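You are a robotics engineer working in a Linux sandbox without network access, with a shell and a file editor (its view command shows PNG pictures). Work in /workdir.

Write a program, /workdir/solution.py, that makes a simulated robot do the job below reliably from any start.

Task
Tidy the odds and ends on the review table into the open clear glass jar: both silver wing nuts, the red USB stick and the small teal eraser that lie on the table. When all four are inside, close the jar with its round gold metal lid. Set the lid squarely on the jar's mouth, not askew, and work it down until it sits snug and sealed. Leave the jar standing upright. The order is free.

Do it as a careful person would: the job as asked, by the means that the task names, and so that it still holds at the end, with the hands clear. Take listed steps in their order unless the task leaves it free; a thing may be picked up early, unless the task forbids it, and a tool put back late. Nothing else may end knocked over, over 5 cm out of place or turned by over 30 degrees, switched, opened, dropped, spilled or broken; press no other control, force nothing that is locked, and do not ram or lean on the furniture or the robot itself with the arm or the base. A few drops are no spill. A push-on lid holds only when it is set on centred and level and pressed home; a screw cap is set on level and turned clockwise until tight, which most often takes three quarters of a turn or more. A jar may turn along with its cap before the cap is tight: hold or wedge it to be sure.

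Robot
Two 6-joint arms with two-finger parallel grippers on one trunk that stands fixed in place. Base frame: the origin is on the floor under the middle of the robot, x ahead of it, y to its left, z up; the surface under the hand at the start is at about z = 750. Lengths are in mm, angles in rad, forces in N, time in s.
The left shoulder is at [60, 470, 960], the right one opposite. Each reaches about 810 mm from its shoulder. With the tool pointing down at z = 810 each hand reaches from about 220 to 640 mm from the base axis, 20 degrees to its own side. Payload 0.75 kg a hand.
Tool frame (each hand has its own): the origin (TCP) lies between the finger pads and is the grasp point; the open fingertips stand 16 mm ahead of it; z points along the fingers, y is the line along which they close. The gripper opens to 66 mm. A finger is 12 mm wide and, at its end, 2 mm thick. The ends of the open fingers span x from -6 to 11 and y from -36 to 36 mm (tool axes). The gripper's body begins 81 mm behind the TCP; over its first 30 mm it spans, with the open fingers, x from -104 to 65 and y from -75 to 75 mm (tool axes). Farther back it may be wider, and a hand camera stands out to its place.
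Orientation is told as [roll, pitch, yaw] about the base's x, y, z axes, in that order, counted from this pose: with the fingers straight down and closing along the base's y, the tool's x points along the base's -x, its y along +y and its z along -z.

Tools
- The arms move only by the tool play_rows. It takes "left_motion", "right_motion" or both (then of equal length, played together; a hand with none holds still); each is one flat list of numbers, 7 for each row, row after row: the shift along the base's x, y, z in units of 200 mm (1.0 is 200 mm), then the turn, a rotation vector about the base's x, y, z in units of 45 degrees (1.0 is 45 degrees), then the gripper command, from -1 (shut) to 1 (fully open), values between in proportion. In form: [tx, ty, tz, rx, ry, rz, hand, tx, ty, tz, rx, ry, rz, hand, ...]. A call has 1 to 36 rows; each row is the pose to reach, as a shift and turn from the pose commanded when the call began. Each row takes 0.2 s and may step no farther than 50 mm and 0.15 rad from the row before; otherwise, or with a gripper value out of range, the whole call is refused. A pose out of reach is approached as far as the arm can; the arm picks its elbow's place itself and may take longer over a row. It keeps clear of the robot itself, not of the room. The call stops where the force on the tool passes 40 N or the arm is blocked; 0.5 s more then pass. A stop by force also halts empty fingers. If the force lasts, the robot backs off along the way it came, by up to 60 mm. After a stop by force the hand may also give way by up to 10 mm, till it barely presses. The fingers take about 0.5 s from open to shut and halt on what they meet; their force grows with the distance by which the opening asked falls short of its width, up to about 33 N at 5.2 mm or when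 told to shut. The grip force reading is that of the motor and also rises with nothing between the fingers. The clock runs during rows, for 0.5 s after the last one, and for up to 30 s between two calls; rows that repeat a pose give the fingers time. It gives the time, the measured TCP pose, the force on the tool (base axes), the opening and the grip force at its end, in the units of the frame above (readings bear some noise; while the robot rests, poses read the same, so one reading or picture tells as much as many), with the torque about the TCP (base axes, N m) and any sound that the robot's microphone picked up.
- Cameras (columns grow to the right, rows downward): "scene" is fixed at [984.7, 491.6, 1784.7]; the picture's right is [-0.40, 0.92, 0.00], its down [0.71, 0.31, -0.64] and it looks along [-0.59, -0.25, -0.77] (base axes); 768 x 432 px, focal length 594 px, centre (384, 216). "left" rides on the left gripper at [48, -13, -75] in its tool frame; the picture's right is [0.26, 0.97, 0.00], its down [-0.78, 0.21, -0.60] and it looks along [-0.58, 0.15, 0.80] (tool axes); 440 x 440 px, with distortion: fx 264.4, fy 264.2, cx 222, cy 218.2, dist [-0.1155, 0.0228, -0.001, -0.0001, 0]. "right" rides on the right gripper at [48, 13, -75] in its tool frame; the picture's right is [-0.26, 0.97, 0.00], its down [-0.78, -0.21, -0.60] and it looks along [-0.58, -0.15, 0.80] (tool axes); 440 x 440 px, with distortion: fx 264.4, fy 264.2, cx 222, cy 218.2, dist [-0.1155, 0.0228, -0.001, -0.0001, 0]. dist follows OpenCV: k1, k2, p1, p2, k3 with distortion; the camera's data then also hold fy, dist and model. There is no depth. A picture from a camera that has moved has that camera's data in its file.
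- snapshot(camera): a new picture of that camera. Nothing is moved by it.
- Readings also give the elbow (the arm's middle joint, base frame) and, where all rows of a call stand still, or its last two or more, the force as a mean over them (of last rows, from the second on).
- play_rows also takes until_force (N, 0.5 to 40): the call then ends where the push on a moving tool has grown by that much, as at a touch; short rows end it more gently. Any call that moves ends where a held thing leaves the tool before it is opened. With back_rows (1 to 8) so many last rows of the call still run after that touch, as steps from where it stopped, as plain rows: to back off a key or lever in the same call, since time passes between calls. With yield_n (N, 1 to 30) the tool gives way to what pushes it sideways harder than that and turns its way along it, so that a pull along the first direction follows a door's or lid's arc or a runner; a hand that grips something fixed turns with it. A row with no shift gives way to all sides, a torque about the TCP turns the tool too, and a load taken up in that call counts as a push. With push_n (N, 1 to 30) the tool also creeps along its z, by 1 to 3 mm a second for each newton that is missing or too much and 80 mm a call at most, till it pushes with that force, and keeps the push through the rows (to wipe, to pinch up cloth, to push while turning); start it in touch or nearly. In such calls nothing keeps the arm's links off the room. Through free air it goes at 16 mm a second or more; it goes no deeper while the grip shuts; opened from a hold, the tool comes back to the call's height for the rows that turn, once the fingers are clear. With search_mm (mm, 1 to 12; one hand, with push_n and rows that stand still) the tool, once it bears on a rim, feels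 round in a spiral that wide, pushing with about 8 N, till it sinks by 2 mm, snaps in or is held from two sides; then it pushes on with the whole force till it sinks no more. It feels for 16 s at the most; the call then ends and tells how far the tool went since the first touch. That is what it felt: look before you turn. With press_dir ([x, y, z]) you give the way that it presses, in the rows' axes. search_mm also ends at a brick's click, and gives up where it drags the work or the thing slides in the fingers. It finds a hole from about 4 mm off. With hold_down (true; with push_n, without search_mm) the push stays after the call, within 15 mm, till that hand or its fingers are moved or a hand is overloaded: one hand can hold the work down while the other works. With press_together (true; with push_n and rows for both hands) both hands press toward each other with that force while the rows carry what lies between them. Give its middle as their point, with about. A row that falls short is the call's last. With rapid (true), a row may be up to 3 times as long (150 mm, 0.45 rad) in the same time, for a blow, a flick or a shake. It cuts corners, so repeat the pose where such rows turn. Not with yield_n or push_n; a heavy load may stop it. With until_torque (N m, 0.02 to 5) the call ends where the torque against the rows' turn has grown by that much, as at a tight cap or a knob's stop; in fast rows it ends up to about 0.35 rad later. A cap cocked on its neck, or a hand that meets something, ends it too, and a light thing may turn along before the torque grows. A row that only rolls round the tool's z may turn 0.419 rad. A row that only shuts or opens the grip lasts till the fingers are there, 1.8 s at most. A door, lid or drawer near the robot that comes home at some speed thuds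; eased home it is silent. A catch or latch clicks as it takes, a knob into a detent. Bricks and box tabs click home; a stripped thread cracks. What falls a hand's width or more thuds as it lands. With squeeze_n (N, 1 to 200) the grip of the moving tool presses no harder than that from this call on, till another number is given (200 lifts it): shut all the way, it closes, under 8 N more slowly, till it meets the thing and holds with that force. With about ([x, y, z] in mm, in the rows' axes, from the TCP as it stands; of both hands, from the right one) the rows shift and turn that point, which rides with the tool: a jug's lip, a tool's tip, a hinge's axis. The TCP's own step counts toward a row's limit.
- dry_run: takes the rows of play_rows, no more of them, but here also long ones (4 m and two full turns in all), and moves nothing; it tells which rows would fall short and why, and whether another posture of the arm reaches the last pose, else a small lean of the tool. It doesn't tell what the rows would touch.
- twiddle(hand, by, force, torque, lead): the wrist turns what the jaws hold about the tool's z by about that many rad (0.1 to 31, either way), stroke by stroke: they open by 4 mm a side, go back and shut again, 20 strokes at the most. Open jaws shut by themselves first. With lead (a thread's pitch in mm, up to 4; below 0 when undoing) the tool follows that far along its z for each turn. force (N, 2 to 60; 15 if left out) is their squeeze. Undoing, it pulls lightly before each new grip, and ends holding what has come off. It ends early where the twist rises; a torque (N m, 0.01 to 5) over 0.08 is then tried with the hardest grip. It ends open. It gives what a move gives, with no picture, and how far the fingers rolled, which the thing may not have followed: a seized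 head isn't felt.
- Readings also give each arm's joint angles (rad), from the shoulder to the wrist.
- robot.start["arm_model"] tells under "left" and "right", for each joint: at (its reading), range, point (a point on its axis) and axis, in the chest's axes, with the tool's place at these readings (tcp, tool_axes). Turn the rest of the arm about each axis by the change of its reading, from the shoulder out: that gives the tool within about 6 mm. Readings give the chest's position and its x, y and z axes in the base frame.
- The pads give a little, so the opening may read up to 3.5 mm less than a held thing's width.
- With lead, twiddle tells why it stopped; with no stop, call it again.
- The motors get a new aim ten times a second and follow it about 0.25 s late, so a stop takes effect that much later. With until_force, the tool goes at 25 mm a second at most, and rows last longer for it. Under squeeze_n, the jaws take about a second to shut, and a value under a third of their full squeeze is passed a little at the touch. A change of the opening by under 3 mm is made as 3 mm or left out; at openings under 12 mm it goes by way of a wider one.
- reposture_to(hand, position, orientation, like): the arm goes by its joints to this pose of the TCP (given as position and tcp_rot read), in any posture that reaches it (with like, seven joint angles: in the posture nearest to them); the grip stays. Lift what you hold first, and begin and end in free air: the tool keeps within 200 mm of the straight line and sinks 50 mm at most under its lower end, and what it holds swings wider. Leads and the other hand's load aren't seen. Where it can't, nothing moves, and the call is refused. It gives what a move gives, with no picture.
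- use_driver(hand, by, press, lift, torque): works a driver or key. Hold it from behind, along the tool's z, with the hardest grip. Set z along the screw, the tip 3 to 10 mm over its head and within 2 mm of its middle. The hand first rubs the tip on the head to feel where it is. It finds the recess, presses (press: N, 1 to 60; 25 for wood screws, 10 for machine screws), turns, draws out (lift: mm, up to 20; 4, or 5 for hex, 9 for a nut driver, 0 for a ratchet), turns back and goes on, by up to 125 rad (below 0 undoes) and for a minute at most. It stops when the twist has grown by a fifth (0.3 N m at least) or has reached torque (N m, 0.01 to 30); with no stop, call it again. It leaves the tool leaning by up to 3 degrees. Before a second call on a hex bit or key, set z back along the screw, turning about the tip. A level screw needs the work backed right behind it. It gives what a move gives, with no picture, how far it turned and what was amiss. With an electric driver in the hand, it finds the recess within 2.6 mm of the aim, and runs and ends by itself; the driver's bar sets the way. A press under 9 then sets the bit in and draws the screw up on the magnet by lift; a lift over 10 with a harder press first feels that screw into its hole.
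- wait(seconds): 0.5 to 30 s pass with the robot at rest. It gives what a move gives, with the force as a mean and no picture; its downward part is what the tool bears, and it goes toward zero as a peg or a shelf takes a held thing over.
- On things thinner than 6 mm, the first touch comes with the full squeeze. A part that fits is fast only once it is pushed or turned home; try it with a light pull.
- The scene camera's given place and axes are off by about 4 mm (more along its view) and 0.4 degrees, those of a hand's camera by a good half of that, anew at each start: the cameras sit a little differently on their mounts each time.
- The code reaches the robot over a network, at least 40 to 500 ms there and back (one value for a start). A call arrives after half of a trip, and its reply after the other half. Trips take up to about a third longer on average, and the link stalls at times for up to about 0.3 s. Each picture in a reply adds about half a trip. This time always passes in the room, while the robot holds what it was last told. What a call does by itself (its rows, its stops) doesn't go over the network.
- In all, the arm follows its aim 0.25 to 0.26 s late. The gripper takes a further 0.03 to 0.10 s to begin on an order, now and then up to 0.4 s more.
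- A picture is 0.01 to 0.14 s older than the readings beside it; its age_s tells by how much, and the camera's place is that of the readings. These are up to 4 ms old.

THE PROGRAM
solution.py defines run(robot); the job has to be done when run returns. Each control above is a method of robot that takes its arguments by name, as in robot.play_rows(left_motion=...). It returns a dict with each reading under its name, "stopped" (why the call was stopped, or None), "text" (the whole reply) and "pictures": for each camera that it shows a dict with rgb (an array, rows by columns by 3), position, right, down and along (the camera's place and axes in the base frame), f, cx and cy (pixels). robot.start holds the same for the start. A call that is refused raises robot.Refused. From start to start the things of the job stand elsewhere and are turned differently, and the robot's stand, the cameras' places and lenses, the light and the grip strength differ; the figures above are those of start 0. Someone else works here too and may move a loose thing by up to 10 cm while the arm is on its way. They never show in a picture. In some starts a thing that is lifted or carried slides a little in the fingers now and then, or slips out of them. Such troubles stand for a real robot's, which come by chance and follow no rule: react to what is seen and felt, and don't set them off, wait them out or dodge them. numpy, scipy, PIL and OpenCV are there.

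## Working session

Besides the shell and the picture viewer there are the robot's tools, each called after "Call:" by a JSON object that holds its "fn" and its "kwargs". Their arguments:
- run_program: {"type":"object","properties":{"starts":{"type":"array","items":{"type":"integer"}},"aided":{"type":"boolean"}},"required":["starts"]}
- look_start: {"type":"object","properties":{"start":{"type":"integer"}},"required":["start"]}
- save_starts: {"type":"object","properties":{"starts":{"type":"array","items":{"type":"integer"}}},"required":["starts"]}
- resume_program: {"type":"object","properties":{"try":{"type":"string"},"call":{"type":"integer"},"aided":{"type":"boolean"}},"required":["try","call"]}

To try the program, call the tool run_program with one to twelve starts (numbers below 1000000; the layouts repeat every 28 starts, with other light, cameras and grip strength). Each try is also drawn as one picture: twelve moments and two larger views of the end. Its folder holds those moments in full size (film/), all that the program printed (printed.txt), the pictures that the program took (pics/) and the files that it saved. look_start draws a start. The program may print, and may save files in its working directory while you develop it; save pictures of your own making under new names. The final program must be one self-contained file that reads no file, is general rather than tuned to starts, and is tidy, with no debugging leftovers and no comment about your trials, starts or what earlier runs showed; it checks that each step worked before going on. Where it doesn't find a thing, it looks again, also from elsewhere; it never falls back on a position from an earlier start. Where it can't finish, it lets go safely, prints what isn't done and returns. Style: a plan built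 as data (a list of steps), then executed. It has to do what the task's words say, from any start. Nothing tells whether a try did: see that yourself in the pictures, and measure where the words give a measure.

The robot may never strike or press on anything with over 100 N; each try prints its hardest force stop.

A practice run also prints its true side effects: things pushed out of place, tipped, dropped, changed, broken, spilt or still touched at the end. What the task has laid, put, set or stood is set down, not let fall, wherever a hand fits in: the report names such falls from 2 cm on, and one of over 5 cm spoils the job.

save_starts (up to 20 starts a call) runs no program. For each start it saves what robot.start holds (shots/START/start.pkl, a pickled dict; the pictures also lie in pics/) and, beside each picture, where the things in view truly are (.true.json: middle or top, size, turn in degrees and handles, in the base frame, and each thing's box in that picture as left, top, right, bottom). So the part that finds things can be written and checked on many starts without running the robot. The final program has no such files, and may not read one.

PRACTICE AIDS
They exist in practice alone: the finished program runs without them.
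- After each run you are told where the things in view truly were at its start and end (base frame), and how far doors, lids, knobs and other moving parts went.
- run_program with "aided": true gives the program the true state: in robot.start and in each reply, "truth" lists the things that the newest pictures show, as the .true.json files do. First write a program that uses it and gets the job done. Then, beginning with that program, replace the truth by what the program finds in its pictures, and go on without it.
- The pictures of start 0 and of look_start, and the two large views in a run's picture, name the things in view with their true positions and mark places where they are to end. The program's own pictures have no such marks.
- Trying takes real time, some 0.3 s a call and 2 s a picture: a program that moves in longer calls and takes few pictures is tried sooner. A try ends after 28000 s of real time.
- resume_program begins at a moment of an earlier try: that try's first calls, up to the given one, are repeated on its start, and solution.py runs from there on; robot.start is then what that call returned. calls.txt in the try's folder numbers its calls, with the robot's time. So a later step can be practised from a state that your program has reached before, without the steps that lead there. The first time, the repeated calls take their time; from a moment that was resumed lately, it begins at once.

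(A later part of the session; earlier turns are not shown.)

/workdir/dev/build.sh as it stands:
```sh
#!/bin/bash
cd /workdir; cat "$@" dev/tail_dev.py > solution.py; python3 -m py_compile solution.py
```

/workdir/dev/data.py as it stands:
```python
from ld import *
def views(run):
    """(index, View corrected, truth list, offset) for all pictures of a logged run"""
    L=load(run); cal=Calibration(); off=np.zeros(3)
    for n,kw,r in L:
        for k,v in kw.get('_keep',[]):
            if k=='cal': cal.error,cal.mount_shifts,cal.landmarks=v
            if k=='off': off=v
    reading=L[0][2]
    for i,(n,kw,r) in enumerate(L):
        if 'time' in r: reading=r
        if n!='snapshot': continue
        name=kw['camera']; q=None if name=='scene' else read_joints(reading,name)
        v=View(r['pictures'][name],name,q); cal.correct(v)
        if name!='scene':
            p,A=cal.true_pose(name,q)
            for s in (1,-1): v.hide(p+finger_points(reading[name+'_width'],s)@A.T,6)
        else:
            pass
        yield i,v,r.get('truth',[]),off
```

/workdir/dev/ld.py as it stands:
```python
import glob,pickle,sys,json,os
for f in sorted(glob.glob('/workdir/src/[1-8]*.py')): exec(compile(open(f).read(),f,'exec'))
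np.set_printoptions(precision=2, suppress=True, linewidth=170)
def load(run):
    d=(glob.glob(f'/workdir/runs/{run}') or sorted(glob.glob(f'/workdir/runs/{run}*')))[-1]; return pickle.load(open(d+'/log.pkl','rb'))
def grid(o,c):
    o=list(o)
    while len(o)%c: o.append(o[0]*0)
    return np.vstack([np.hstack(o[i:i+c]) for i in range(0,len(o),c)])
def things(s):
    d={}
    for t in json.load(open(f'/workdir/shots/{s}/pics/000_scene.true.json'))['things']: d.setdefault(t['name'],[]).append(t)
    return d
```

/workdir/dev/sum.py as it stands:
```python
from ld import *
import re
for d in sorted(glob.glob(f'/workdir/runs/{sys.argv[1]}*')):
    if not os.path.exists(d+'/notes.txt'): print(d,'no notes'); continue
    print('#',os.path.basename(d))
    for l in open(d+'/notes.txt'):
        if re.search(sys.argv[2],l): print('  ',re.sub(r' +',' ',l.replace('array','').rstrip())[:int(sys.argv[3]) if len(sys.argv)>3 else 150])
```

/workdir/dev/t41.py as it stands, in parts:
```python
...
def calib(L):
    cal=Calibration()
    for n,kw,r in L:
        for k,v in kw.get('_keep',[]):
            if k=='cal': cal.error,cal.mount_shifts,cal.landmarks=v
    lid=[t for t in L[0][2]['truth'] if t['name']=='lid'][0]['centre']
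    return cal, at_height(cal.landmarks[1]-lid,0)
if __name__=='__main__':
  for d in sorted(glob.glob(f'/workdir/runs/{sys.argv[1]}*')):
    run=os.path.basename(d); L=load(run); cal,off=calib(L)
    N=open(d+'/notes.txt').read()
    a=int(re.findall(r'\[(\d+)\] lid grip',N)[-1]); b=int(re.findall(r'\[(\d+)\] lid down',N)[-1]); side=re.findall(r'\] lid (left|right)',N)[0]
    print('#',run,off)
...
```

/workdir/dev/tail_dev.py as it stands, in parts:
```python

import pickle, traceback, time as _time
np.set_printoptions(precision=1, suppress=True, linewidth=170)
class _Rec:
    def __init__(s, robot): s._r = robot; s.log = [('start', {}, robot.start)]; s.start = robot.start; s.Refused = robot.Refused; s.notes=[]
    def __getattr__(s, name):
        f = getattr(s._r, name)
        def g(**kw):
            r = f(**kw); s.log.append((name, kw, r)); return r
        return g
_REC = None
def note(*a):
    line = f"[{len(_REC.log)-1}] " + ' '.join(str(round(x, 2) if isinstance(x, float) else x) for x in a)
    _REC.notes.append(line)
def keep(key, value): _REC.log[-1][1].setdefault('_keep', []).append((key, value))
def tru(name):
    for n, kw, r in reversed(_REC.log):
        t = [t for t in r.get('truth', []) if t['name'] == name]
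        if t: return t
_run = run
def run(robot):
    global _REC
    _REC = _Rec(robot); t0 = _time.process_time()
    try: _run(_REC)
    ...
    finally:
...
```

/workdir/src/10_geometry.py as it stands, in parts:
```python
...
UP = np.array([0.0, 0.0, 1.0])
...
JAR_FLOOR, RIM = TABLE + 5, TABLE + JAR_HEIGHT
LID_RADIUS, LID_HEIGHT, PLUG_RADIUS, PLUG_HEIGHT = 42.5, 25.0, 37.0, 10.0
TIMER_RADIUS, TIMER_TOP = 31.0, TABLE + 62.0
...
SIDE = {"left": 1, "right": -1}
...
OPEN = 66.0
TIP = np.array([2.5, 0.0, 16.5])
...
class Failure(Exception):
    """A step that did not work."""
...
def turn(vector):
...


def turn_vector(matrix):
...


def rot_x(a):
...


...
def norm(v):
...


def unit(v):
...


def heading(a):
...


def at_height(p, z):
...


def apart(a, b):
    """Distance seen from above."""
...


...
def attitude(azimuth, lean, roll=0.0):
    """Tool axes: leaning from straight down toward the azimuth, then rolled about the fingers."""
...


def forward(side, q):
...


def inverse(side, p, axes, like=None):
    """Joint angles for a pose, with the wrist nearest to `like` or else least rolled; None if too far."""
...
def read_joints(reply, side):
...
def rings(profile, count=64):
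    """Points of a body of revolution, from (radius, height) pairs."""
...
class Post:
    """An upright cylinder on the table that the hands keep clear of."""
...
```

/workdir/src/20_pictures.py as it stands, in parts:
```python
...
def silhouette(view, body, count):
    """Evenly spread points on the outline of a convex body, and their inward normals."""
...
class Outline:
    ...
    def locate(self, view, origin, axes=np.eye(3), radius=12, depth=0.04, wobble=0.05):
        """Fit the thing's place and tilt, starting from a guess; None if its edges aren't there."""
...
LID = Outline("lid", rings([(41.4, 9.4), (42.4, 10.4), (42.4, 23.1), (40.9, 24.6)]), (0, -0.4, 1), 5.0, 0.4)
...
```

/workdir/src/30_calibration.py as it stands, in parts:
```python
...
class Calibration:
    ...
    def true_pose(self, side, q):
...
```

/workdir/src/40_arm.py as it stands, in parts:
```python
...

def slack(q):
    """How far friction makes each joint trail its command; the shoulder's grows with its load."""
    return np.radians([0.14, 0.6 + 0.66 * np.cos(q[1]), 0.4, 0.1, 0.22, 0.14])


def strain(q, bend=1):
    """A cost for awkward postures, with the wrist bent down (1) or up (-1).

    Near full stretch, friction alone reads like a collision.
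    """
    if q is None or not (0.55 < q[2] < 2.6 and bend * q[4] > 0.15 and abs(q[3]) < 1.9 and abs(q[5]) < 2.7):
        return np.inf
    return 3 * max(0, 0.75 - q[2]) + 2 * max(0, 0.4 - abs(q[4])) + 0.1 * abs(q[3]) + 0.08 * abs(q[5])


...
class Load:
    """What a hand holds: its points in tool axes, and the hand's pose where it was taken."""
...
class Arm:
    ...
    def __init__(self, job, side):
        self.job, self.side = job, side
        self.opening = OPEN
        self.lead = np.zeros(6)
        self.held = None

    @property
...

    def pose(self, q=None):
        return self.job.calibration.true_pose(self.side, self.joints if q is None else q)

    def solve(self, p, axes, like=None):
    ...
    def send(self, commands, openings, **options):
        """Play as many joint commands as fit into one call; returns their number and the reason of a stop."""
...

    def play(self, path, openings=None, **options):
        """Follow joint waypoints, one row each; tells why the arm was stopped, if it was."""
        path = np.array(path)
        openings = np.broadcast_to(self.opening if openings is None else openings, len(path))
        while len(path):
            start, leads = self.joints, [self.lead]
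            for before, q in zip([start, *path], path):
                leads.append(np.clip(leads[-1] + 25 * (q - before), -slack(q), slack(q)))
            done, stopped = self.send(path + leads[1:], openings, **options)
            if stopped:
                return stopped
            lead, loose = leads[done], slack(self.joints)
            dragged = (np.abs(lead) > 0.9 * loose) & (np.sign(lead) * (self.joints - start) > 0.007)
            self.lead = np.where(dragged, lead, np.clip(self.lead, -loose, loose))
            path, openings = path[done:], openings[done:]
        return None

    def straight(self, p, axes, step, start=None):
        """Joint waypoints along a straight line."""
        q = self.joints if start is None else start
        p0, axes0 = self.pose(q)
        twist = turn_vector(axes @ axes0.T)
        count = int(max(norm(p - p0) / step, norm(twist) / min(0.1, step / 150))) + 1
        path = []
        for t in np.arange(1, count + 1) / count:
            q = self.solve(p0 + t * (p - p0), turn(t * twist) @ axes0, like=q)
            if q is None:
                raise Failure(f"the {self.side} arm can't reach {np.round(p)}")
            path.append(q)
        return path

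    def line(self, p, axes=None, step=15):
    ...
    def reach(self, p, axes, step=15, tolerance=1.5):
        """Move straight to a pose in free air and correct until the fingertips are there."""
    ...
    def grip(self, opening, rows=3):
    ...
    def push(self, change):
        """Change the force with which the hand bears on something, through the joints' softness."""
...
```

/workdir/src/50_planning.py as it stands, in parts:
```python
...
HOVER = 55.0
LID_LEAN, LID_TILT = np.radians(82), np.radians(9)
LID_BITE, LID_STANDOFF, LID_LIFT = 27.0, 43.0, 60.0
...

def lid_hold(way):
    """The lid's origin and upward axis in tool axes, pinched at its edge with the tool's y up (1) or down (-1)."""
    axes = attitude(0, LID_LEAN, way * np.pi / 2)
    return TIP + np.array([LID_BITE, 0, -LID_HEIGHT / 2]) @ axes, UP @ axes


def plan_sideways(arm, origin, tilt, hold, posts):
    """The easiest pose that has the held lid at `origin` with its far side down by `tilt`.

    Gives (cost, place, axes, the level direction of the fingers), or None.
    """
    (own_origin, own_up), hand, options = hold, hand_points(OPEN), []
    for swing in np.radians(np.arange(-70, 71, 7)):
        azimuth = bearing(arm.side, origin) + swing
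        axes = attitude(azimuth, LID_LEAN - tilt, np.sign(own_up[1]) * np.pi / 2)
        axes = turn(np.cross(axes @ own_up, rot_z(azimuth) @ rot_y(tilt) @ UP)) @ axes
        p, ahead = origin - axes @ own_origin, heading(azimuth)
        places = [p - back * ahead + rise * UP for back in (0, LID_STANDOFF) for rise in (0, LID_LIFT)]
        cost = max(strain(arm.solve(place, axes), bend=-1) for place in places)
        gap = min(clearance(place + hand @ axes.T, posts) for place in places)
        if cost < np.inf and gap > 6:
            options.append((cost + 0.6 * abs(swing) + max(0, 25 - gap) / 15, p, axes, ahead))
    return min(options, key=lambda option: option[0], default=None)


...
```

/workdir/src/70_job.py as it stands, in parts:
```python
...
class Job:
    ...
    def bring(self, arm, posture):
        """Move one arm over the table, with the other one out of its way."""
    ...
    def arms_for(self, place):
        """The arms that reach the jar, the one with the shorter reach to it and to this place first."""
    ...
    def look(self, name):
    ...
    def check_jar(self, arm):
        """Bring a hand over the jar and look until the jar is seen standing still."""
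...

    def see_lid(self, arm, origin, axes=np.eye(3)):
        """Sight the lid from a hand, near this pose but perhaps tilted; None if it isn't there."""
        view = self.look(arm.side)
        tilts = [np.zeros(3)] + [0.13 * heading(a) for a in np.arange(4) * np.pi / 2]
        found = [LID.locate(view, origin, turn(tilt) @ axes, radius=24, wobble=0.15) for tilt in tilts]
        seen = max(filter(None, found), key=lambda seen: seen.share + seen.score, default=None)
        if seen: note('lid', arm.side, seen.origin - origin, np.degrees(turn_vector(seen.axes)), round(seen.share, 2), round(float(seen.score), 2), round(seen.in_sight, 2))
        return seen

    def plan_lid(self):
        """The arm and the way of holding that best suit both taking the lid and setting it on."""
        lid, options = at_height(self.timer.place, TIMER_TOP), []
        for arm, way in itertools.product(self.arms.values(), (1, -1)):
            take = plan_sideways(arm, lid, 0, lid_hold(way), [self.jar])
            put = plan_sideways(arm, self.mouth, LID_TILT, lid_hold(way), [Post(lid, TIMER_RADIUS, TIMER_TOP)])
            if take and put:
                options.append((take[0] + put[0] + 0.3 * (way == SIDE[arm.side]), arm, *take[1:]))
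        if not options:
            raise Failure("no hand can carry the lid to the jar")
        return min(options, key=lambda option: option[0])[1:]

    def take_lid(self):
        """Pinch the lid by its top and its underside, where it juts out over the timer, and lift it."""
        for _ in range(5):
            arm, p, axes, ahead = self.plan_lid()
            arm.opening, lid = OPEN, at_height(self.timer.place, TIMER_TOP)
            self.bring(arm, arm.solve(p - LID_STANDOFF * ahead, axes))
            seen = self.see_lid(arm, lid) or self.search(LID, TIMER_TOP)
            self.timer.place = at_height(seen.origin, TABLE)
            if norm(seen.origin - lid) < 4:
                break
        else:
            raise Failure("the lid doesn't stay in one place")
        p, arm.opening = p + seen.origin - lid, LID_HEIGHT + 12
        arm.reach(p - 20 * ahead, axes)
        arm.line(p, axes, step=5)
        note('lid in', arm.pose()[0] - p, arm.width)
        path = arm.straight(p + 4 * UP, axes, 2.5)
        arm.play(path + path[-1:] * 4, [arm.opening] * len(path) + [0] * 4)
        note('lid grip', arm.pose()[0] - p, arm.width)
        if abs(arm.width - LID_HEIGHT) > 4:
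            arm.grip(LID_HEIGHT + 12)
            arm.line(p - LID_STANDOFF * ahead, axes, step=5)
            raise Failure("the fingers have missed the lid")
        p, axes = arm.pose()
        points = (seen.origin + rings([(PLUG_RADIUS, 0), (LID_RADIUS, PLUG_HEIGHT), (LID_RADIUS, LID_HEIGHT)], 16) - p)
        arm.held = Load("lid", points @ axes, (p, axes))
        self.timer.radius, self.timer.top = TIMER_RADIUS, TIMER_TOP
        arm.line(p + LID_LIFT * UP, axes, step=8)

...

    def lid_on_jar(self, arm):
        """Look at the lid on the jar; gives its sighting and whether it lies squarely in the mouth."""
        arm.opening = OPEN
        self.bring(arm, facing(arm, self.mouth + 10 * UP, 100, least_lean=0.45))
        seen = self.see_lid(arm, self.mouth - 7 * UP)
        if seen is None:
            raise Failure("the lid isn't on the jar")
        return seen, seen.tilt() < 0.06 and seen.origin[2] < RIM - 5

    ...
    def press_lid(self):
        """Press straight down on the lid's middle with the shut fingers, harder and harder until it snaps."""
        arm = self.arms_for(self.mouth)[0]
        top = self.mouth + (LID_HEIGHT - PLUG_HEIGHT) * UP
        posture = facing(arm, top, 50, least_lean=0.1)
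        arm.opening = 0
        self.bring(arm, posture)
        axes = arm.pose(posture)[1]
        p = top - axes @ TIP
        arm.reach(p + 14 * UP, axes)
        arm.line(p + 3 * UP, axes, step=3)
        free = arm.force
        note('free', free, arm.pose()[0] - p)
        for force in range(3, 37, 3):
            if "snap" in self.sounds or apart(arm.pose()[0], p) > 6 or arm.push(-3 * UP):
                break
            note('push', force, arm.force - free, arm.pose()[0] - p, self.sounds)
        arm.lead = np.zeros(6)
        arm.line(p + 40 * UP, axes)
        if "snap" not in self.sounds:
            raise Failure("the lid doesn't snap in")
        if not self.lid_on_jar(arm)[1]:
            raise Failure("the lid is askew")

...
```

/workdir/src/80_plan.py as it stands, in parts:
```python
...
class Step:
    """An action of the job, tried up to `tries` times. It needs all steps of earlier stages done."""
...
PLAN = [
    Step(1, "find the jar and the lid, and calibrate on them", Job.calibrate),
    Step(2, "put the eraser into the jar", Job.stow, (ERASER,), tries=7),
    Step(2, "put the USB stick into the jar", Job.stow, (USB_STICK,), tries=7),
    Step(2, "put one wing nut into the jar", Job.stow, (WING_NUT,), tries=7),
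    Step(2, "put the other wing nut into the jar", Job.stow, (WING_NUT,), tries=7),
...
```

View /workdir/pics/a.png

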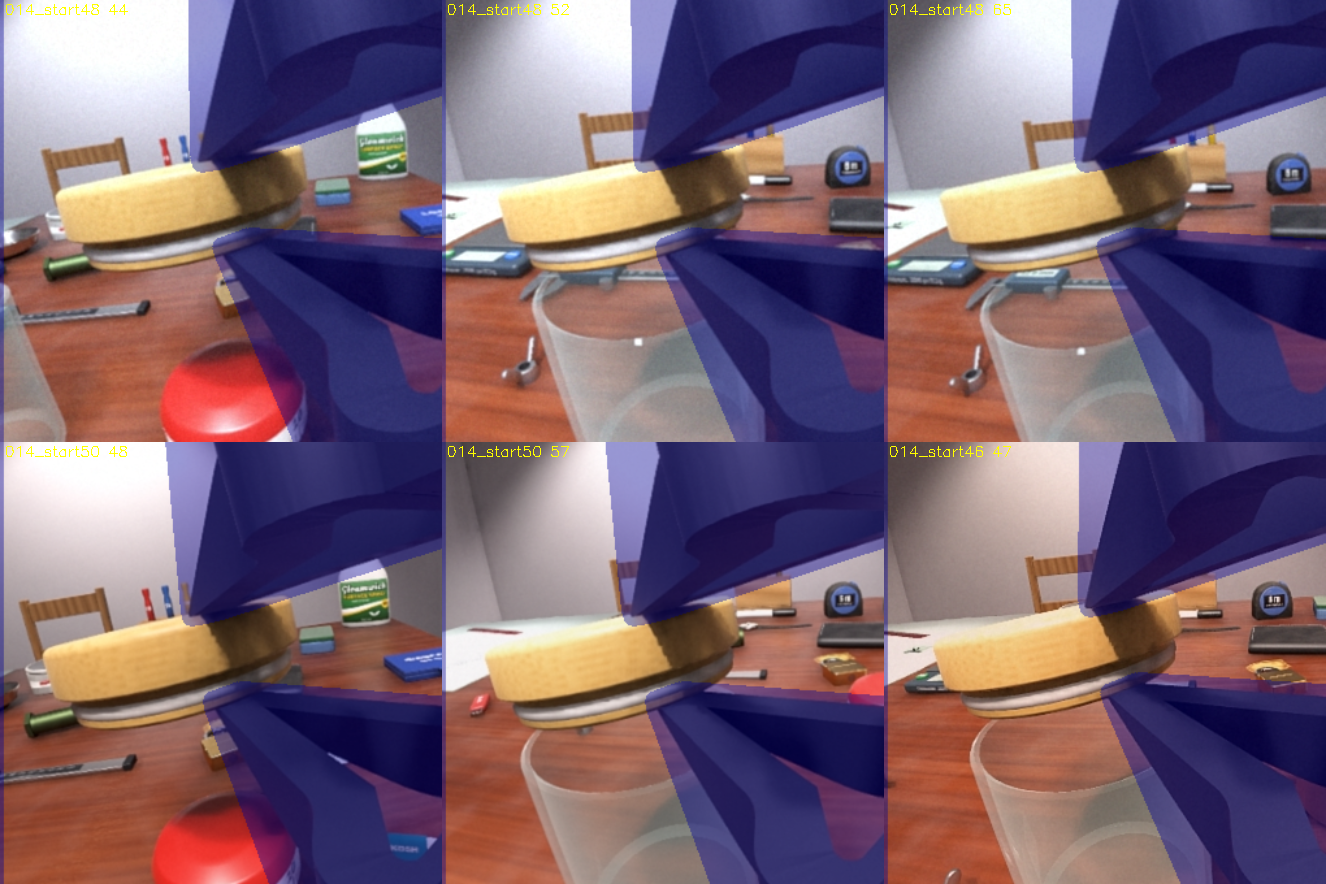

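```bash
cd /workdir/dev; cat > t43.py <<'EOF'
from t41 import *
L=load(sys.argv[1]); cal,off=calib(L); side=sys.argv[4]
cmd=None
for i in range(int(sys.argv[2]),int(sys.argv[3])):
    n,kw,r=L[i]
    if 'time' not in r: continue
    q=read_joints(r,side); p,A=cal.true_pose(side,q)
    rows=np.reshape(kw.get(side+'_motion',[0]*7),(-1,7))
    t=[t['centre'] for t in r.get('truth',[]) if t['name']=='kitchen timer']
    print(i,len(rows),'cmd',np.round(rows[-1,:3]*200,1),np.round(rows[-1,3:6]*45,1),'p',np.round(p,1),'q',np.round(np.degrees(q),1),r[side+'_force'],t)
EOF
python3 t43.py 014_start50 37 48 right; python3 t43.py 014_start50 49 72 right
```

```text
37 8 cmd [  -0.5   -2.  -168. ] [ 1.8 -0.8  0. ] p [ 441.9 -222.5  829.8] q [ 33.6 -39.2 125.6  -1.6 -80.2  90.3] [-5.2, -4.4, 10.0] [[520.0, -170.0, 767.0]]
39 3 cmd [21.6 20.4 -4.5] [-0.5  0.8  0.9] p [ 464.  -204.3  825.2] q [ 33.9 -38.1 119.7  -1.8 -74.7  90.4] [-7.9, -6.7, 8.1] [[520.0, -170.0, 767.0]]
40 2 cmd [ 6.1  2.  20.9] [ 1.1 -2.1 -0.1] p [ 466.  -202.3  833.1] q [ 33.6 -39.3 119.6  -2.8 -73.9  90.5] [-4.7, -1.5, -11.2] [[520.0, -170.0, 767.0]]
41 2 cmd [ -4.7  -4.2 -23.6] [-1.1  1.9 -0.7] p [ 465.  -205.6  822.1] q [ 33.6 -37.5 119.4  -2.2 -74.8  90.4] [-5.5, -4.6, 9.2] [[520.0, -170.0, 767.0]]
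42 2 cmd [ 1.3  2.2 19.5] [ 0.7 -1.2  0. ] p [ 466.4 -204.4  828. ] q [ 33.7 -38.4 119.4  -2.1 -74.3  90.3] [1.9, 0.0, -13.2] [[520.0, -170.0, 767.0]]
43 2 cmd [ -5.3  -2.5 -18.2] [-0.8  1.8  0. ] p [ 465.4 -204.7  825.2] q [ 33.8 -38.1 119.5  -1.7 -74.4  90.4] [1.9, -0.2, 6.4] [[520.0, -170.0, 767.0]]
44 2 cmd [ 4.7  1.4 18.5] [ 0.9 -2.   0. ] p [ 466.4 -203.7  830. ] q [ 33.9 -38.6 119.5  -1.7 -74.4  90.4] [3.8, 1.6, -14.5] [[520.0, -170.0, 767.0]]
45 5 cmd [ 14.8  10.1 -20.2] [-1.4  1.8  0.2] p [ 480.3 -193.2  821.8] q [ 33.9 -36.9 115.4  -1.9 -71.2  90.1] [-9.8, -4.9, 9.0] [[520.0, -170.0, 767.0]]
46 8 cmd [ 2.2  0.5 25.3] [ 1.3 -1.4 -0.1] p [ 485.  -194.   832.6] q [ 33.5 -38.5 115.3  -2.  -70.3  90.4] [5.9, 2.3, -6.8] [[520.0, -170.0, 767.0]]
47 9 cmd [-0.8 -1.  59. ] [-0.2 -0.  -0.1] p [ 485.2 -193.1  892.2] q [ 33.7 -50.4 118.2  -1.8 -61.3  90.4] [9.3, 5.2, -12.6] [[520.0, -170.0, 767.0]]
50 12 cmd [-103.2  112.9   -2.3] [-1.9  1.8 17.5] p [382.4 -78.9 902.4] q [ 51.  -53.7 118.4  -2.3 -56.   90.7] [-5.8, -6.3, 7.1] [[520.0, -170.0, 767.0]]
51 3 cmd [  1.6  -1.5 -19.9] [ 0.4 -0.2 -0.3] p [383.  -81.9 882. ] q [ 50.6 -49.8 118.3  -2.6 -60.   90.7] [-7.7, -6.0, 8.1] [[520.0, -170.0, 767.0]]
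52 2 cmd [-0.3  1.6 -0.2] [ 0.2  0.1 -0.1] p [385.1 -81.3 881.1] q [ 50.7 -49.2 117.9  -2.  -60.6  90.7] [-5.7, -8.3, 8.6] [[520.0, -170.0, 767.0]]
53 2 cmd [-4.  -0.1 13. ] [ 0.3 -0.5  0.6] p [382.1 -78.9 884.2] q [ 51.1 -50.1 118.   -2.2 -59.3  90.7] [6.7, 8.3, -12.3] [[520.0, -170.0, 767.0]]
54 2 cmd [  0.4  -4.3 -19. ] [-1.1  1.  -0.4] p [383.1 -81.7 882.2] q [ 50.8 -49.6 118.3  -2.  -60.5  90.5] [3.4, 2.7, 4.1] [[520.0, -170.0, 767.0]]
55 2 cmd [0.1 4.9 1.2] [0.  0.2 0.4] p [382.2 -81.4 879.8] q [ 51.  -49.3 118.3  -2.  -60.5  90.7] [-5.3, -5.9, 5.9] [[520.0, -170.0, 767.0]]
56 2 cmd [ 3.7  1.5 17.8] [ 1.2 -1.4 -0.1] p [381.7 -80.4 879.7] q [ 51.  -49.5 118.1  -2.2 -59.7  90.5] [-2.0, -3.4, -11.3] [[520.0, -170.0, 767.0]]
58 3 cmd [-1.5 -3.8 20. ] [-1.5  1.8 -0.4] p [384.2 -80.4 903.9] q [ 50.9 -55.  118.3  -1.9 -52.9  91. ] [8.5, 7.6, -12.1] [[520.0, -170.0, 767.0]]
59 3 cmd [ -1.7   3.5 -30.9] [-0.6  0.5  0.6] p [382.  -79.3 882.8] q [ 51.1 -51.1 118.   -2.1 -56.3  91.1] [-5.9, -7.0, 8.0] [[520.0, -170.0, 767.0]]
60 2 cmd [ 0.9 -2.5 15.8] [ 1.  -1.2 -0.2] p [382.3 -78.8 886.9] q [ 51.  -51.5 118.   -2.4 -56.5  91.1] [4.7, 8.3, -11.8] [[520.0, -170.0, 767.0]]
61 2 cmd [ -1.3  -3.5 -21.3] [-2.1  1.7 -0.2] p [383.1 -81.1 882.9] q [ 50.6 -51.1 118.1  -3.  -56.7  91.3] [1.1, 4.0, 4.3] [[520.0, -170.0, 767.0]]
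62 2 cmd [ 1.8  7.7 23.7] [ 2.2 -1.7 -0. ] p [381.1 -78.1 884.2] q [ 51.5 -51.4 117.9  -1.2 -56.   90.2] [-0.6, -4.3, -8.0] [[520.0, -170.0, 767.0]]
63 2 cmd [ 0.8 -5.8 -3.6] [0.2 0.6 0.1] p [382.3 -79.  885.9] q [ 50.9 -51.5 118.   -2.7 -56.2  91.5] [6.8, 11.1, -10.6] [[520.0, -170.0, 767.0]]
64 2 cmd [ -2.5  -1.6 -15.9] [-1.6  0.7 -0.2] p [382.3 -80.8 885.3] q [ 51.1 -51.5 118.3  -1.7 -56.4  90.8] [4.4, 2.8, 5.0] [[520.0, -170.0, 767.0]]
66 2 cmd [ 3.3  3.1 -5.5] [1.9 0.9 0.2] p [381.5 -81.5 877.4] q [ 50.6 -49.8 118.3  -3.1 -58.6  93.2] [-7.6, -7.1, 7.9] [[520.0, -170.0, 767.0]]
67 2 cmd [ 0.2  2.6 -2.5] [-0.7  0.  -0.2] p [384.3 -79.8 876.3] q [ 50.8 -49.4 117.5  -2.2 -58.1  92.5] [-6.4, -11.6, 5.9] [[520.0, -170.0, 767.0]]
68 2 cmd [-0.8 -2.2 14.7] [ 1.5 -0.8  0.1] p [383.3 -79.7 877.5] q [ 50.6 -49.5 117.7  -3.1 -58.5  93.1] [6.6, 11.1, -9.6] [[520.0, -170.0, 767.0]]
69 2 cmd [-0.3 -0.2 -2.5] [-0.8  0.2 -0.4] p [384.2 -81.4 875.9] q [ 50.6 -49.4 117.8  -2.4 -58.3  92.6] [7.8, 5.7, -11.4] [[520.0, -170.0, 767.0]]
70 2 cmd [0.9 4.7 4.4] [ 0.7 -0.3  0.4] p [383.2 -79.8 875.5] q [ 50.9 -49.5 117.7  -2.3 -57.7  92.6] [-2.7, -4.9, -5.3] [[520.0, -170.0, 767.0]]
71 5 cmd [ -0.4  -2.9 -27.4] [-0.8  0.9 -0. ] p [383.4 -79.9 863.5] q [ 50.9 -47.  117.2  -2.3 -60.   92.7] [-4.9, -8.8, 9.1] [[520.0, -170.0, 767.0]]
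```

```bash
cd /workdir/dev; cat > t44.py <<'EOF'
from ld import *
for d in sorted(glob.glob('/workdir/runs/01[34]*')):
    run=os.path.basename(d); L=load(run)
    for side in SIDE:
        cmd=None; prev=None; R=[[] for _ in range(6)]; q=read_joints(L[0][2],side)
        for i,(n,kw,r) in enumerate(L):
            if 'time' not in r: continue
            q0,q=q,read_joints(r,side)
            if n=='reposture_to' and kw['hand']==side or (n=='play_rows' and r['stopped'] and side+'_motion' in kw): cmd=None; prev=None; continue
            if n!='play_rows' or side+'_motion' not in kw: continue
            if cmd is None: cmd=forward(side,q0)
            rows=np.reshape(kw[side+'_motion'],(-1,7))
            Q=[inverse(side,cmd[0]+w[:3]*200,turn(w[3:6]*np.pi/4)@cmd[1],like=q) for w in np.r_[np.zeros((1,7)),rows]]
            w=rows[-1]; cmd=(cmd[0]+w[:3]*200,turn(w[3:6]*np.pi/4)@cmd[1])
            if any(x is None for x in Q): prev=None; continue
            Q=np.array(Q); dq=np.diff(Q,axis=0); s=np.sign(q-q0)
            mono=((dq*s)>-1e-3).all(0)&(abs(q-q0)>np.radians(.25))
            lag=Q[-1]-q
            if prev is not None:
                for j in range(6):
                    if mono[j] and prev[1][j] and s[j]!=prev[2][j] and abs(q-q0).max()<.35: R[j].append(s[j]*(lag[j]-prev[0][j])/2/slack(q)[j])
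            prev=(lag,mono,s)
        print(run,side,' | '.join(f'{np.median(x):.2f}±{1.48*np.median(abs(x-np.median(x))):.2f}({len(x)})' if len(x)>2 else '-' for x in map(np.array,R)))
EOF
python3 t44.py
```

```text
013_start45 left - | - | 0.72±0.36(16) | 1.26±0.58(4) | 0.52±0.79(7) | 0.01±0.72(11)
013_start45 right - | 1.07±0.27(4) | 1.43±0.12(5) | -0.23±1.20(12) | 0.43±0.56(10) | 0.13±0.53(11)
013_start46 left - | - | 0.66±0.32(8) | -0.04±0.50(4) | 0.40±1.04(6) | 1.71±0.73(4)
013_start46 right - | 1.19±0.00(3) | 0.68±0.48(14) | -0.96±0.90(5) | 0.64±1.04(12) | 0.34±0.97(4)
013_start47 left - | 1.13±0.04(4) | 0.73±0.40(16) | 0.03±0.28(7) | 0.72±0.86(15) | 1.39±0.49(5)
013_start47 right - | 0.98±0.06(5) | 0.80±0.19(9) | -0.58±0.50(9) | 0.76±0.28(7) | 0.81±0.86(5)
013_start48 left - | - | 0.71±0.45(11) | 1.16±0.91(3) | -0.10±0.65(6) | -0.00±1.40(6)
013_start48 right - | - | 0.80±0.57(6) | 0.53±1.11(10) | 0.44±0.66(8) | 1.46±1.92(10)
014_start46 left - | - | - | - | - | -
014_start46 right - | 1.11±0.13(6) | 0.92±0.05(3) | -0.40±0.75(9) | 0.74±0.89(8) | 0.56±0.54(7)
014_start48 left - | - | - | - | - | -
014_start48 right - | 1.13±0.04(8) | - | 0.28±0.91(11) | 0.63±0.75(13) | 0.39±0.47(6)
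014_start49 left - | - | - | - | - | -
014_start49 right - | 0.96±0.07(6) | 1.12±0.29(4) | -0.17±1.13(10) | 0.35±1.20(11) | -0.17±0.16(3)
014_start50 left - | - | - | - | - | -
014_start50 right -0.19±0.74(5) | 0.85±0.18(14) | 0.53±0.41(3) | -1.27±0.88(10) | 0.47±0.82(12) | -0.19±0.52(7)
```

```bash
cd /workdir/dev; cat > t45.py <<'EOF'
from t41 import *
from data import views
D=[]
for d in sorted(glob.glob('/workdir/runs/01[3-9]*')):
    run=os.path.basename(d); L=load(run); cal,off=calib(L)
    N=open(d+'/notes.txt').read()
    if 'lid down' not in N: continue
    a=int(re.findall(r'\[(\d+)\] lid grip',N)[-1]); b=int(re.findall(r'\[(\d+)\] lid down',N)[-1])
    for i,v,T,_ in views(run):
        if a<i<b and v.name!='scene':
            t=[t for t in T if t['name']=='lid']
            if not t: continue
            p,A=cal.true_pose(v.name,v.joints)
            D.append((run,i,v,p,A,(np.array(t[0]['centre'])+off-p)@A,t[0]['tilt']-(90-np.degrees(np.arccos(-A[2,2])))))
class Held(Outline):
    N,K=330,5
    def edges(self, view, origin, axes):
        points, inward = silhouette(view, origin + self.body @ axes.T, self.N)
        chosen = (np.abs((points - origin) @ axes[:, 2] - 17) < 5.5) | (np.arange(self.N) % self.K == 0)
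        return points[chosen], inward[chosen]
if __name__=='__main__':
  for label,O,kw in (('plain',LID,dict(radius=16,depth=.08,wobble=.05)),('held',Held('lid',LID.body,LID.tint,5,.4),dict(radius=16,depth=.08,wobble=.05))):
    print(label)
    for run,i,v,p,A,mid,sag in D:
        way=np.sign(A[2,1]); up=A@unit(np.array([0,way,-.04])); o=p+A@(TIP+[0,0,30])-12.5*up
        s=O.locate(v,o,turn(np.cross(UP,up)),**kw)
        if s is None: print(run[4:],i,None,end=' ; '); continue
        m=(s.origin+12.5*s.axes[:,2]-p)@A; u=s.axes[:,2]@A
        print(run[9:],i,np.round(m-mid,1),f'{np.degrees(u[2])-sag:.0f} {np.degrees(u[0]):.0f} {s.share:.2f}',end=' ; ')
    print()
EOF
python3 t45.py
```

```text
plain
start45 149 None ; start45 154 None ; start46 154 None ; start46 157 None ; start47 162 None ; 47 165 [-0.4 -0.5 -0.8] 1 0 0.86 ; 47 169 [-0.8 -0.5 -9.8] 2 0 0.83 ; start48 127 None ; start48 133 None ; 46 44 [ 0.5  0.1 -0.1] 0 0 0.92 ; 46 47 [ 0.7  1.5 -0. ] -0 1 0.83 ; 46 51 [0.8 1.3 0.3] 1 1 0.87 ; 48 44 [-0.4 -0.2  0.6] -0 -0 0.92 ; 48 48 [-0.3  0.   2. ] -0 -0 0.87 ; 48 52 [ 0.2  0.7 -1.2] 0 -0 0.83 ; 48 53 [0.7 0.3 2.3] -0 -0 0.86 ; 48 57 [ 0.1  0.5 -0.1] -1 -1 0.80 ; 48 61 [ 0.3  0.5 -0.1] -0 -0 0.88 ; 48 65 [-0.1  0.8  0.7] -0 -0 0.89 ; 48 69 [-0.2  0.2 -0.1] 0 -0 0.88 ; 49 46 [-0.9  0.6  0.3] 0 0 0.94 ; 49 50 [-1.4  1.8  0.6] -0 1 0.90 ; 49 54 [-0.3  1.   0.8] 0 1 0.88 ; 50 48 [-0.   0.4  0.6] 0 0 0.93 ; 50 49 [0.1 0.3 0.6] 0 0 0.93 ; 50 57 [-0.1  0.8  0.3] 1 0 0.88 ; 50 65 [ 0.6  0.2 -0.2] 0 -0 0.86 ; 
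held
start45 149 None ; start45 154 None ; 46 154 [ 0.4 -5.8 -0.5] 2 -3 0.61 ; 46 157 [ 0.5 -4.1 -0.2] 9 -1 0.60 ; 47 162 [-0.2 -5.  -0.5] 5 -3 0.69 ; 47 165 [-0.5 -0.6  1. ] 1 0 0.98 ; 47 169 [-1.1 -1.2  0.7] 0 -0 0.95 ; start48 127 None ; start48 133 None ; 46 44 [ 0.5  0.  -0.1] 0 0 0.94 ; 46 47 [ 0.7  1.5 -0. ] -0 0 0.81 ; 46 51 [0.8 1.2 0.3] 1 0 0.86 ; 48 44 [-0.4 -0.2  0.5] -0 -0 0.96 ; 48 48 [-0.3  0.1 -0.3] 0 -0 0.83 ; 48 52 [0.  0.5 1. ] -0 -1 0.82 ; 48 53 [0.7 0.4 0.4] -0 -0 0.80 ; 48 57 [-0.1  0.4  1. ] -1 -1 0.77 ; 48 61 [-0.  -0.   9.4] -1 -1 0.73 ; 48 65 [-0.1  0.8  1. ] -0 -0 0.89 ; 48 69 [-0.2  0.1  1.8] -0 -0 0.83 ; 49 46 [-0.9 -0.8  0.5] -2 1 0.77 ; 49 50 [-1.4  0.5  0.6] -2 1 0.83 ; 49 54 [-0.2 -0.2  0.8] -2 1 0.82 ; 50 48 [-0.  -0.8  0.8] -2 1 0.86 ; 50 49 [ 0.  -1.   0.7] -2 1 0.83 ; 50 57 [-0.1  0.8  0.4] 1 0 0.80 ; 50 65 [ 0.6 -1.   0.3] -2 1 0.73 ; 
```

```bash
cd /workdir/dev; cat > t46.py <<'EOF'
from t45 import *
for label,kw in (('a',dict(radius=16,depth=.08,wobble=.05)),('b',dict(radius=24,depth=.08,wobble=.1))):
    print(label)
    for run,i,v,p,A,mid,sag in D:
        way=np.sign(A[2,1]); F=[]
        for sg in (.04,.14,.25):
            own=rot_x(-way*sg); up=A@own@[0,way,0]; o=p+A@(TIP+own@[0,-12.5*way,29])
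            F.append(LID.locate(v,o,turn(np.cross(UP,up)),**kw))
        s=max(filter(None,F),key=lambda s:s.share+s.score,default=None)
        if s is None: print(run[4:],i,None,end=' ; '); continue
        m=(s.origin+12.5*s.axes[:,2]-p)@A; u=s.axes[:,2]@A
        print(run[9:],i,np.round(m-mid,1),f'{np.degrees(u[2])-sag:.0f} {np.degrees(u[0]):.0f} {s.share:.2f}',end=' ; ')
    print()
EOF
python3 t46.py
```

```text
a
45 149 [-0.5 -0.6  0.3] -9 0 0.88 ; 45 154 [-0.7  0.   0.9] 0 0 0.73 ; 46 154 [ 0.  -0.  -0.6] -6 -0 0.91 ; 46 157 [ 0.4  1.3 -0.4] 1 -0 0.91 ; 47 162 [-0.5  0.  -0.7] -2 0 0.89 ; 47 165 [-0.5 -0.6  1. ] 1 0 0.94 ; 47 169 [-1.1 -1.1  0.7] 0 -0 0.93 ; 48 127 [ 0.1 -0.4  0.2] -14 1 0.94 ; 48 133 [-0.3  0.2 -0.2] 0 1 0.98 ; 46 44 [ 0.5  0.1 -0.1] 0 0 0.93 ; 46 47 [0.7 1.5 0. ] -0 1 0.84 ; 46 51 [0.8 1.3 0.4] 1 1 0.85 ; 48 44 [-0.4 -0.2  0.6] -0 -0 0.92 ; 48 48 [-0.2  0.1 -0.3] 0 -0 0.88 ; 48 52 [0.1 0.6 0.8] -0 -0 0.84 ; 48 53 [0.7 0.5 0.2] -0 -0 0.85 ; 48 57 [ 0.1  0.5 -0.1] -1 -1 0.80 ; 48 61 [ 0.3  0.5 -0.1] -0 -0 0.88 ; 48 65 [-0.1  0.8  0.7] -0 -0 0.90 ; 48 69 [-0.1  0.2 -0.1] 0 -0 0.88 ; 49 46 [-0.9  0.6  0.3] 0 0 0.93 ; 49 50 [-1.4  1.8  0.6] -0 1 0.90 ; 49 54 [-0.3  1.   0.8] 0 1 0.87 ; 50 48 [-0.   0.4  0.6] 0 0 0.94 ; 50 49 [ 0.1 -0.   3.5] -0 0 0.90 ; 50 57 [-0.1  0.8  0.4] 1 0 0.88 ; 50 65 [0.6 0.1 0.3] 0 -0 0.86 ; 
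b
45 149 [-0.5 -0.6  0.2] -9 0 0.89 ; 45 154 [-0.7 -0.   0.9] 0 0 0.73 ; 46 154 [ 0.  -0.  -0.6] -6 -0 0.91 ; 46 157 [ 0.3  1.3 -0.4] 1 -0 0.91 ; 47 162 [-0.5  0.  -0.7] -2 0 0.89 ; 47 165 [-0.5 -0.6  1. ] 1 0 0.94 ; 47 169 [-1.1 -1.1  0.7] 0 -0 0.93 ; 48 127 [ 0.1 -0.4  0.2] -14 1 0.94 ; 48 133 [-0.3  0.2 -0.1] 0 1 0.98 ; 46 44 [ 0.5  0.1 -0.1] 0 0 0.93 ; 46 47 [0.7 1.5 0. ] -0 1 0.84 ; 46 51 [0.8 1.3 0.4] 1 1 0.85 ; 48 44 [-0.4 -0.2  0.6] -0 -0 0.92 ; 48 48 [-0.2  0.1 -0.3] 0 -0 0.88 ; 48 52 [0.1 0.6 0.8] -0 -0 0.84 ; 48 53 [0.7 0.5 0.2] -0 -0 0.85 ; 48 57 [ 0.1  0.5 -0.1] -1 -1 0.81 ; 48 61 [ 0.3  0.5 -0.1] -0 -0 0.88 ; 48 65 [-0.1  0.8  0.7] -0 -0 0.90 ; 48 69 [-0.1  0.2 -0.1] 0 -0 0.87 ; 49 46 [-0.9  0.6  0.4] 0 0 0.93 ; 49 50 [-1.4  1.8  0.6] -0 1 0.89 ; 49 54 [-0.3  1.   0.8] 0 1 0.87 ; 50 48 [-0.   0.4  0.6] 0 0 0.93 ; 50 49 [ 0.1 -0.   3.7] -0 0 0.90 ; 50 57 [-0.1  0.8  0.3] 1 0 0.87 ; 50 65 [0.6 0.1 0.3] 0 -0 0.86 ; 
```

```bash
cd /workdir; python3 - <<'EOF'
p='src/40_arm.py'; s=open(p).read()
old=s[s.index('def slack(q):'):s.index('def strain(')]
s=s.replace(old,'')
s=s.replace('''        self.lead = np.zeros(6)
        self.held = None
''','''        self.lead, self.friction = np.zeros(6), np.ones(6)
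        self.held = None
''')
s=s.replace('''    def pose(self, q=None):
''','''    def slack(self, q):
        """How far friction makes each joint trail its command; the shoulder's grows with its load."""
        return self.friction * np.radians([0.12, 0.6 + 0.66 * np.cos(q[1]), 0.34, 0.05, 0.15, 0.08])

    def pose(self, q=None):
''')
old=s[s.index('    def play(self, path'):s.index('    def straight(')]
new='''    def play(self, path, openings=None, **options):
        """Follow joint waypoints, one row each; tells why the arm was stopped, if it was."""
        path = np.array(path)
        openings = np.broadcast_to(self.opening if openings is None else openings, len(path))
        while len(path):
            start, leads = self.joints, [self.lead]
            for before, q in zip([start, *path], path):
                leads.append(np.clip(leads[-1] + 25 * (q - before), -self.slack(q), self.slack(q)))
            done, stopped = self.send(path + leads[1:], openings, **options)
            if stopped:
                return stopped
            lead, slack, moved = leads[done], self.slack(self.joints), self.joints - start
            if np.abs(moved).max() < 0.35:
                self.learn_friction(lead - leads[0], slack, path[done - 1] - self.joints)
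            dragged = (np.abs(lead) > 0.9 * slack) & (np.sign(lead) * moved > 0.007)
            slack = self.slack(self.joints)
            self.lead = np.clip(np.where(dragged, np.sign(lead), self.lead), -slack, slack)
            path, openings = path[done:], openings[done:]
        return None

    def learn_friction(self, swing, slack, shortfall):
        """A joint that falls short after a reversal has more friction than assumed, one that overshoots less."""
        change = np.clip(0.25 * np.sign(swing) * shortfall / slack, -0.08, 0.08)
        self.friction = np.clip(self.friction * (1 + change * (np.abs(swing) > 1.5 * slack)), 0.6, 1.4)

'''
s=s.replace(old,new)
open(p,'w').write(s)

p='src/50_planning.py'; s=open(p).read()
s=s.replace("np.radians(82), np.radians(9)","np.radians(82), np.radians(13)")
old=s[s.index('def lid_hold(way):'):s.index('def plan_sideways')]
new='''def lid_hold(way, slant=np.pi / 2 - LID_LEAN):
    """The lid's origin and upward axis in tool axes, pinched at its edge with the tool's y up (1) or down (-1).

    The fingers point down by `slant` against the lid's faces.
    """
    axes = attitude(0, np.pi / 2 - slant, way * np.pi / 2)
    return TIP + np.array([LID_BITE, 0, -LID_HEIGHT / 2]) @ axes, UP @ axes


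'''
s=s.replace(old,new)
open(p,'w').write(s)

p='src/70_job.py'; s=open(p).read()
old=s[s.index('    def see_lid('):s.index('    def plan_lid(')]
new='''    def see_lid(self, arm, guesses):
        """Sight the lid from a hand, starting from guesses of its origin and upward axis; None if it isn't there."""
        view = self.look(arm.side)
        found = [LID.locate(view, origin, turn(np.cross(UP, up)), radius=24, depth=0.08, wobble=0.15)
                 for origin, up in guesses]
        seen = max(filter(None, found), key=lambda seen: seen.share + seen.score, default=None)
        if seen: note('lid', arm.side, seen.origin - guesses[0][0], np.degrees(turn_vector(seen.axes)), round(seen.share, 2), round(float(seen.score), 2), round(seen.in_sight, 2))
        return seen

'''
s=s.replace(old,new)
s=s.replace("seen = self.see_lid(arm, lid) or","seen = self.see_lid(arm, [(lid, UP)]) or")
s=s.replace("put = plan_sideways(arm, self.mouth, LID_TILT, lid_hold(way), [Post(lid, TIMER_RADIUS, TIMER_TOP)])","put = plan_sideways(arm, self.mouth, LID_TILT, lid_hold(way, 0.04), [Post(lid, TIMER_RADIUS, TIMER_TOP)])")
old=s[s.index("        p, arm.opening = p + seen.origin - lid, LID_HEIGHT + 12"):s.index("    def lid_on_jar(")]
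new='''        p, arm.opening = p + seen.origin - lid + 4 * UP, LID_HEIGHT + 20
        arm.reach(p - 24 * ahead, axes)
        arm.line(p, axes, step=5)
        note('lid in', arm.pose()[0] - p, arm.width, arm.friction * 100)
        arm.grip(0, 5)
        note('lid grip', arm.pose()[0] - p, arm.width)
        if abs(arm.width - LID_HEIGHT) > 4:
            arm.grip(LID_HEIGHT + 20)
            arm.line(p - LID_STANDOFF * ahead, axes, step=5)
            raise Failure("the fingers have missed the lid")
        p, axes = arm.pose()
        origin, up = lid_hold(np.sign(axes[2, 1]), 0.04)
        body = rings([(PLUG_RADIUS, 0), (LID_RADIUS, PLUG_HEIGHT), (LID_RADIUS, LID_HEIGHT)], 16)
        arm.held = Load("lid", origin + body @ np.array([[1, 0, 0], np.cross(up, [1, 0, 0]), up]), (p, axes))
        self.timer.radius, self.timer.top = TIMER_RADIUS, TIMER_TOP
        arm.line(p + LID_LIFT * UP, axes, step=8)

    def measure_hold(self, arm):
        """The held lid's origin and upward axis in tool axes, as the hand's camera shows them."""
        p, axes = arm.pose()
        holds = [lid_hold(np.sign(axes[2, 1]), slant) for slant in (0.04, 0.14, 0.25)]
        seen = self.see_lid(arm, [(p + axes @ (origin + [0, 0, 2]), axes @ up) for origin, up in holds])
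        if seen is None:
            raise Failure("the lid isn't to be seen in the hand")
        return (seen.origin - p) @ axes, seen.axes[:, 2] @ axes

    def set_lid(self):
        """Dip the far side of the lid's plug into the mouth, and draw the fingers from under the near side."""
        if not self.holder:
            self.check_jar(self.arms_for(self.mouth)[0])
            self.take_lid()
        arm, hold = self.holder, None
        for _ in range(5):
            before, hold = hold, self.measure_hold(arm)
            note('hold', hold[0], hold[1] * 100)
            plan = plan_sideways(arm, self.mouth + 2.5 * UP, LID_TILT, hold, [self.timer])
            if plan is None:
                raise Failure("the lid can't be brought onto the jar")
            _, p, axes, ahead = plan
            if before and norm(before[0] - hold[0]) < 2:
                break
            self.bring(arm, arm.solve(p + 40 * UP, axes))
            arm.reach(p + 20 * UP, axes)
        arm.reach(p + 12 * UP, axes, tolerance=1.2)
        arm.line(p, axes, step=3)
        note('lid down', arm.pose()[0] - p, arm.width)
        arm.held, self.jar.top, self.sounds = None, RIM + LID_HEIGHT, ""
        p = at_height(p, max(p[2], arm.pose()[0][2])) + 3.5 * axes[:, 1] * np.sign(axes[2, 1])
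        path = arm.straight(p, axes, 1.0)
        arm.play(path + path[-1:] * 2, arm.width + 8)
        arm.line(p - 28 * ahead, axes, step=3)
        arm.line(p - LID_STANDOFF * ahead + LID_LIFT * UP, axes)

'''
s=s.replace(old,new)
s=s.replace("        seen = self.see_lid(arm, self.mouth - 7 * UP)\n","""        ups = [UP] + [UP + 0.13 * heading(a) for a in np.arange(4) * np.pi / 2]
        seen = self.see_lid(arm, [(self.mouth - 7 * UP, up) for up in ups])
""")
s=s.replace('''        for force in range(3, 37, 3):
            if "snap" in self.sounds or apart(arm.pose()[0], p) > 6 or arm.push(-3 * UP):
''','''        for force in (3, 3, 3, 3, 15):
            if "snap" in self.sounds or apart(arm.pose()[0], p) > 7 or arm.push(-force * UP):
''')
open(p,'w').write(s)
EOF
cat > dev/x7.py <<'EOF'
def probe(self):
    arm, p, axes, ahead = self.plan_lid()
    arm.opening, lid = OPEN, at_height(self.timer.place, TIMER_TOP)
    self.bring(arm, arm.solve(p - LID_STANDOFF * ahead, axes))
    seen = self.see_lid(arm, [(lid, UP)])
    p, arm.opening = p + seen.origin - lid + 4 * UP, LID_HEIGHT + 20
    arm.reach(p - 24 * ahead, axes)
    arm.line(p, axes, step=5)
    for d in range(0, 14, 2):
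        arm.line(p + d * ahead, axes, step=3)
        P, A = arm.pose(); tip = P + A @ (TIP - [0, np.sign(A[2,1]) * arm.width / 2, 0])
        note('probe', apart(tip, seen.origin), tip[2], [t['centre'] for t in tru('kitchen timer') + tru('lid')])
    arm.line(p - 40 * ahead, axes, step=5)
PLAN[:] = [PLAN[0], Step(2, 'probe', probe)]
EOF
dev/build.sh src/[1-8]*.py dev/x7.py
```

```text
(no output)
```

Call:
{"fn": "run_program", "kwargs": {"starts": [50], "aided": true}}

```text
start 50: the program ran to its end; ended at 188 s after 83 calls; force stops 0; side effects: none; picture: runs/015_start50/film.png
truly, at the start (base frame, mm): wing nut middle [554.0, 97.0, 760.0], turned 13.0 degrees; glass storage jar middle [410.0, -48.0, 797.0], turned -100.0 degrees; wing nut middle [440.0, 242.0, 760.0], turned -76.0 degrees; usb stick middle [590.0, 274.0, 754.0], turned -140.0 degrees; eraser middle [533.0, -260.0, 756.0], turned -112.0 degrees; lid middle [520.0, -170.0, 825.0], turned -90.0 degrees; dial middle [520.0, -170.0, 798.0], turned to 0.0 degrees (shut 0.0, open 355.0); kitchen timer middle [520.0, -170.0, 767.0], turned -90.0 degrees; calliper slider middle [683.0, 106.0, 757.0], slid to 12.0 (shut 0.0, open 145.0)
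truly, at the end (base frame, mm): wing nut middle [554.0, 97.0, 760.0], turned 13.0 degrees; glass storage jar middle [478.0, -87.0, 797.0], turned -100.0 degrees; wing nut middle [440.0, 242.0, 760.0], turned -76.0 degrees; usb stick middle [590.0, 274.0, 754.0], turned -140.0 degrees; eraser middle [533.0, -260.0, 756.0], turned -112.0 degrees; lid middle [530.0, -163.0, 825.0], turned -89.0 degrees; dial middle [529.0, -164.0, 798.0], turned to 0.0 degrees (shut 0.0, open 355.0)
truly, parts that move: dial turns from 0 (shut) to 355 (open) degrees: 0 at the start, 0 to 0 on the way, 0 at the end; calliper slider slides from 0 (shut) to 145 (open) mm: 12 at the start, 12 to 12 on the way, 12 at the end; torch button slides from 0 (shut) to 2 (open) mm: -0 at the start, -0 to -0 on the way, -0 at the end; tare button slides from 0 (shut) to 2 (open) mm: -0 at the start, -0 to -0 on the way, -0 at the end; scale power button slides from 0 (shut) to 2 (open) mm: -0 at the start, -0 to -0 on the way, -0 at the end; ink pad lid turns from 0 (shut) to 150 (open) degrees: -0 at the start, -0 to -0 on the way, -0 at the end
Trying to find the jar and the lid, and calibrate on them: the pictures of the jar and the lid don't agree.
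The jar is filled and sealed.
```

```bash
cd /workdir/dev; python3 sum.py 015 'probe|lid |!!' 150
```

```text
# 015_start50
   [32] !! the pictures of the jar and the lid don't agree
   [62] == probe
   [65] lid right [0.1 0.4 0.7] [-0.1 0.3 0. ] 0.98 0.7 1.0
   [73] probe 30.67 804.67 [[520.0, -170.0, 767.0], [520.0, -170.0, 825.0]]
   [74] probe 26.82 808.43 [[521.0, -170.0, 767.0], [521.0, -169.0, 825.0]]
   [75] probe 26.5 808.74 [[521.0, -170.0, 767.0], [521.0, -169.0, 825.0]]
   [76] probe 24.02 808.75 [[523.0, -168.0, 767.0], [523.0, -168.0, 825.0]]
   [77] probe 22.27 807.78 [[525.0, -167.0, 767.0], [525.0, -167.0, 825.0]]
   [78] probe 20.79 806.12 [[527.0, -166.0, 767.0], [527.0, -165.0, 825.0]]
   [79] probe 18.41 805.08 [[529.0, -164.0, 767.0], [530.0, -164.0, 825.0]]
```

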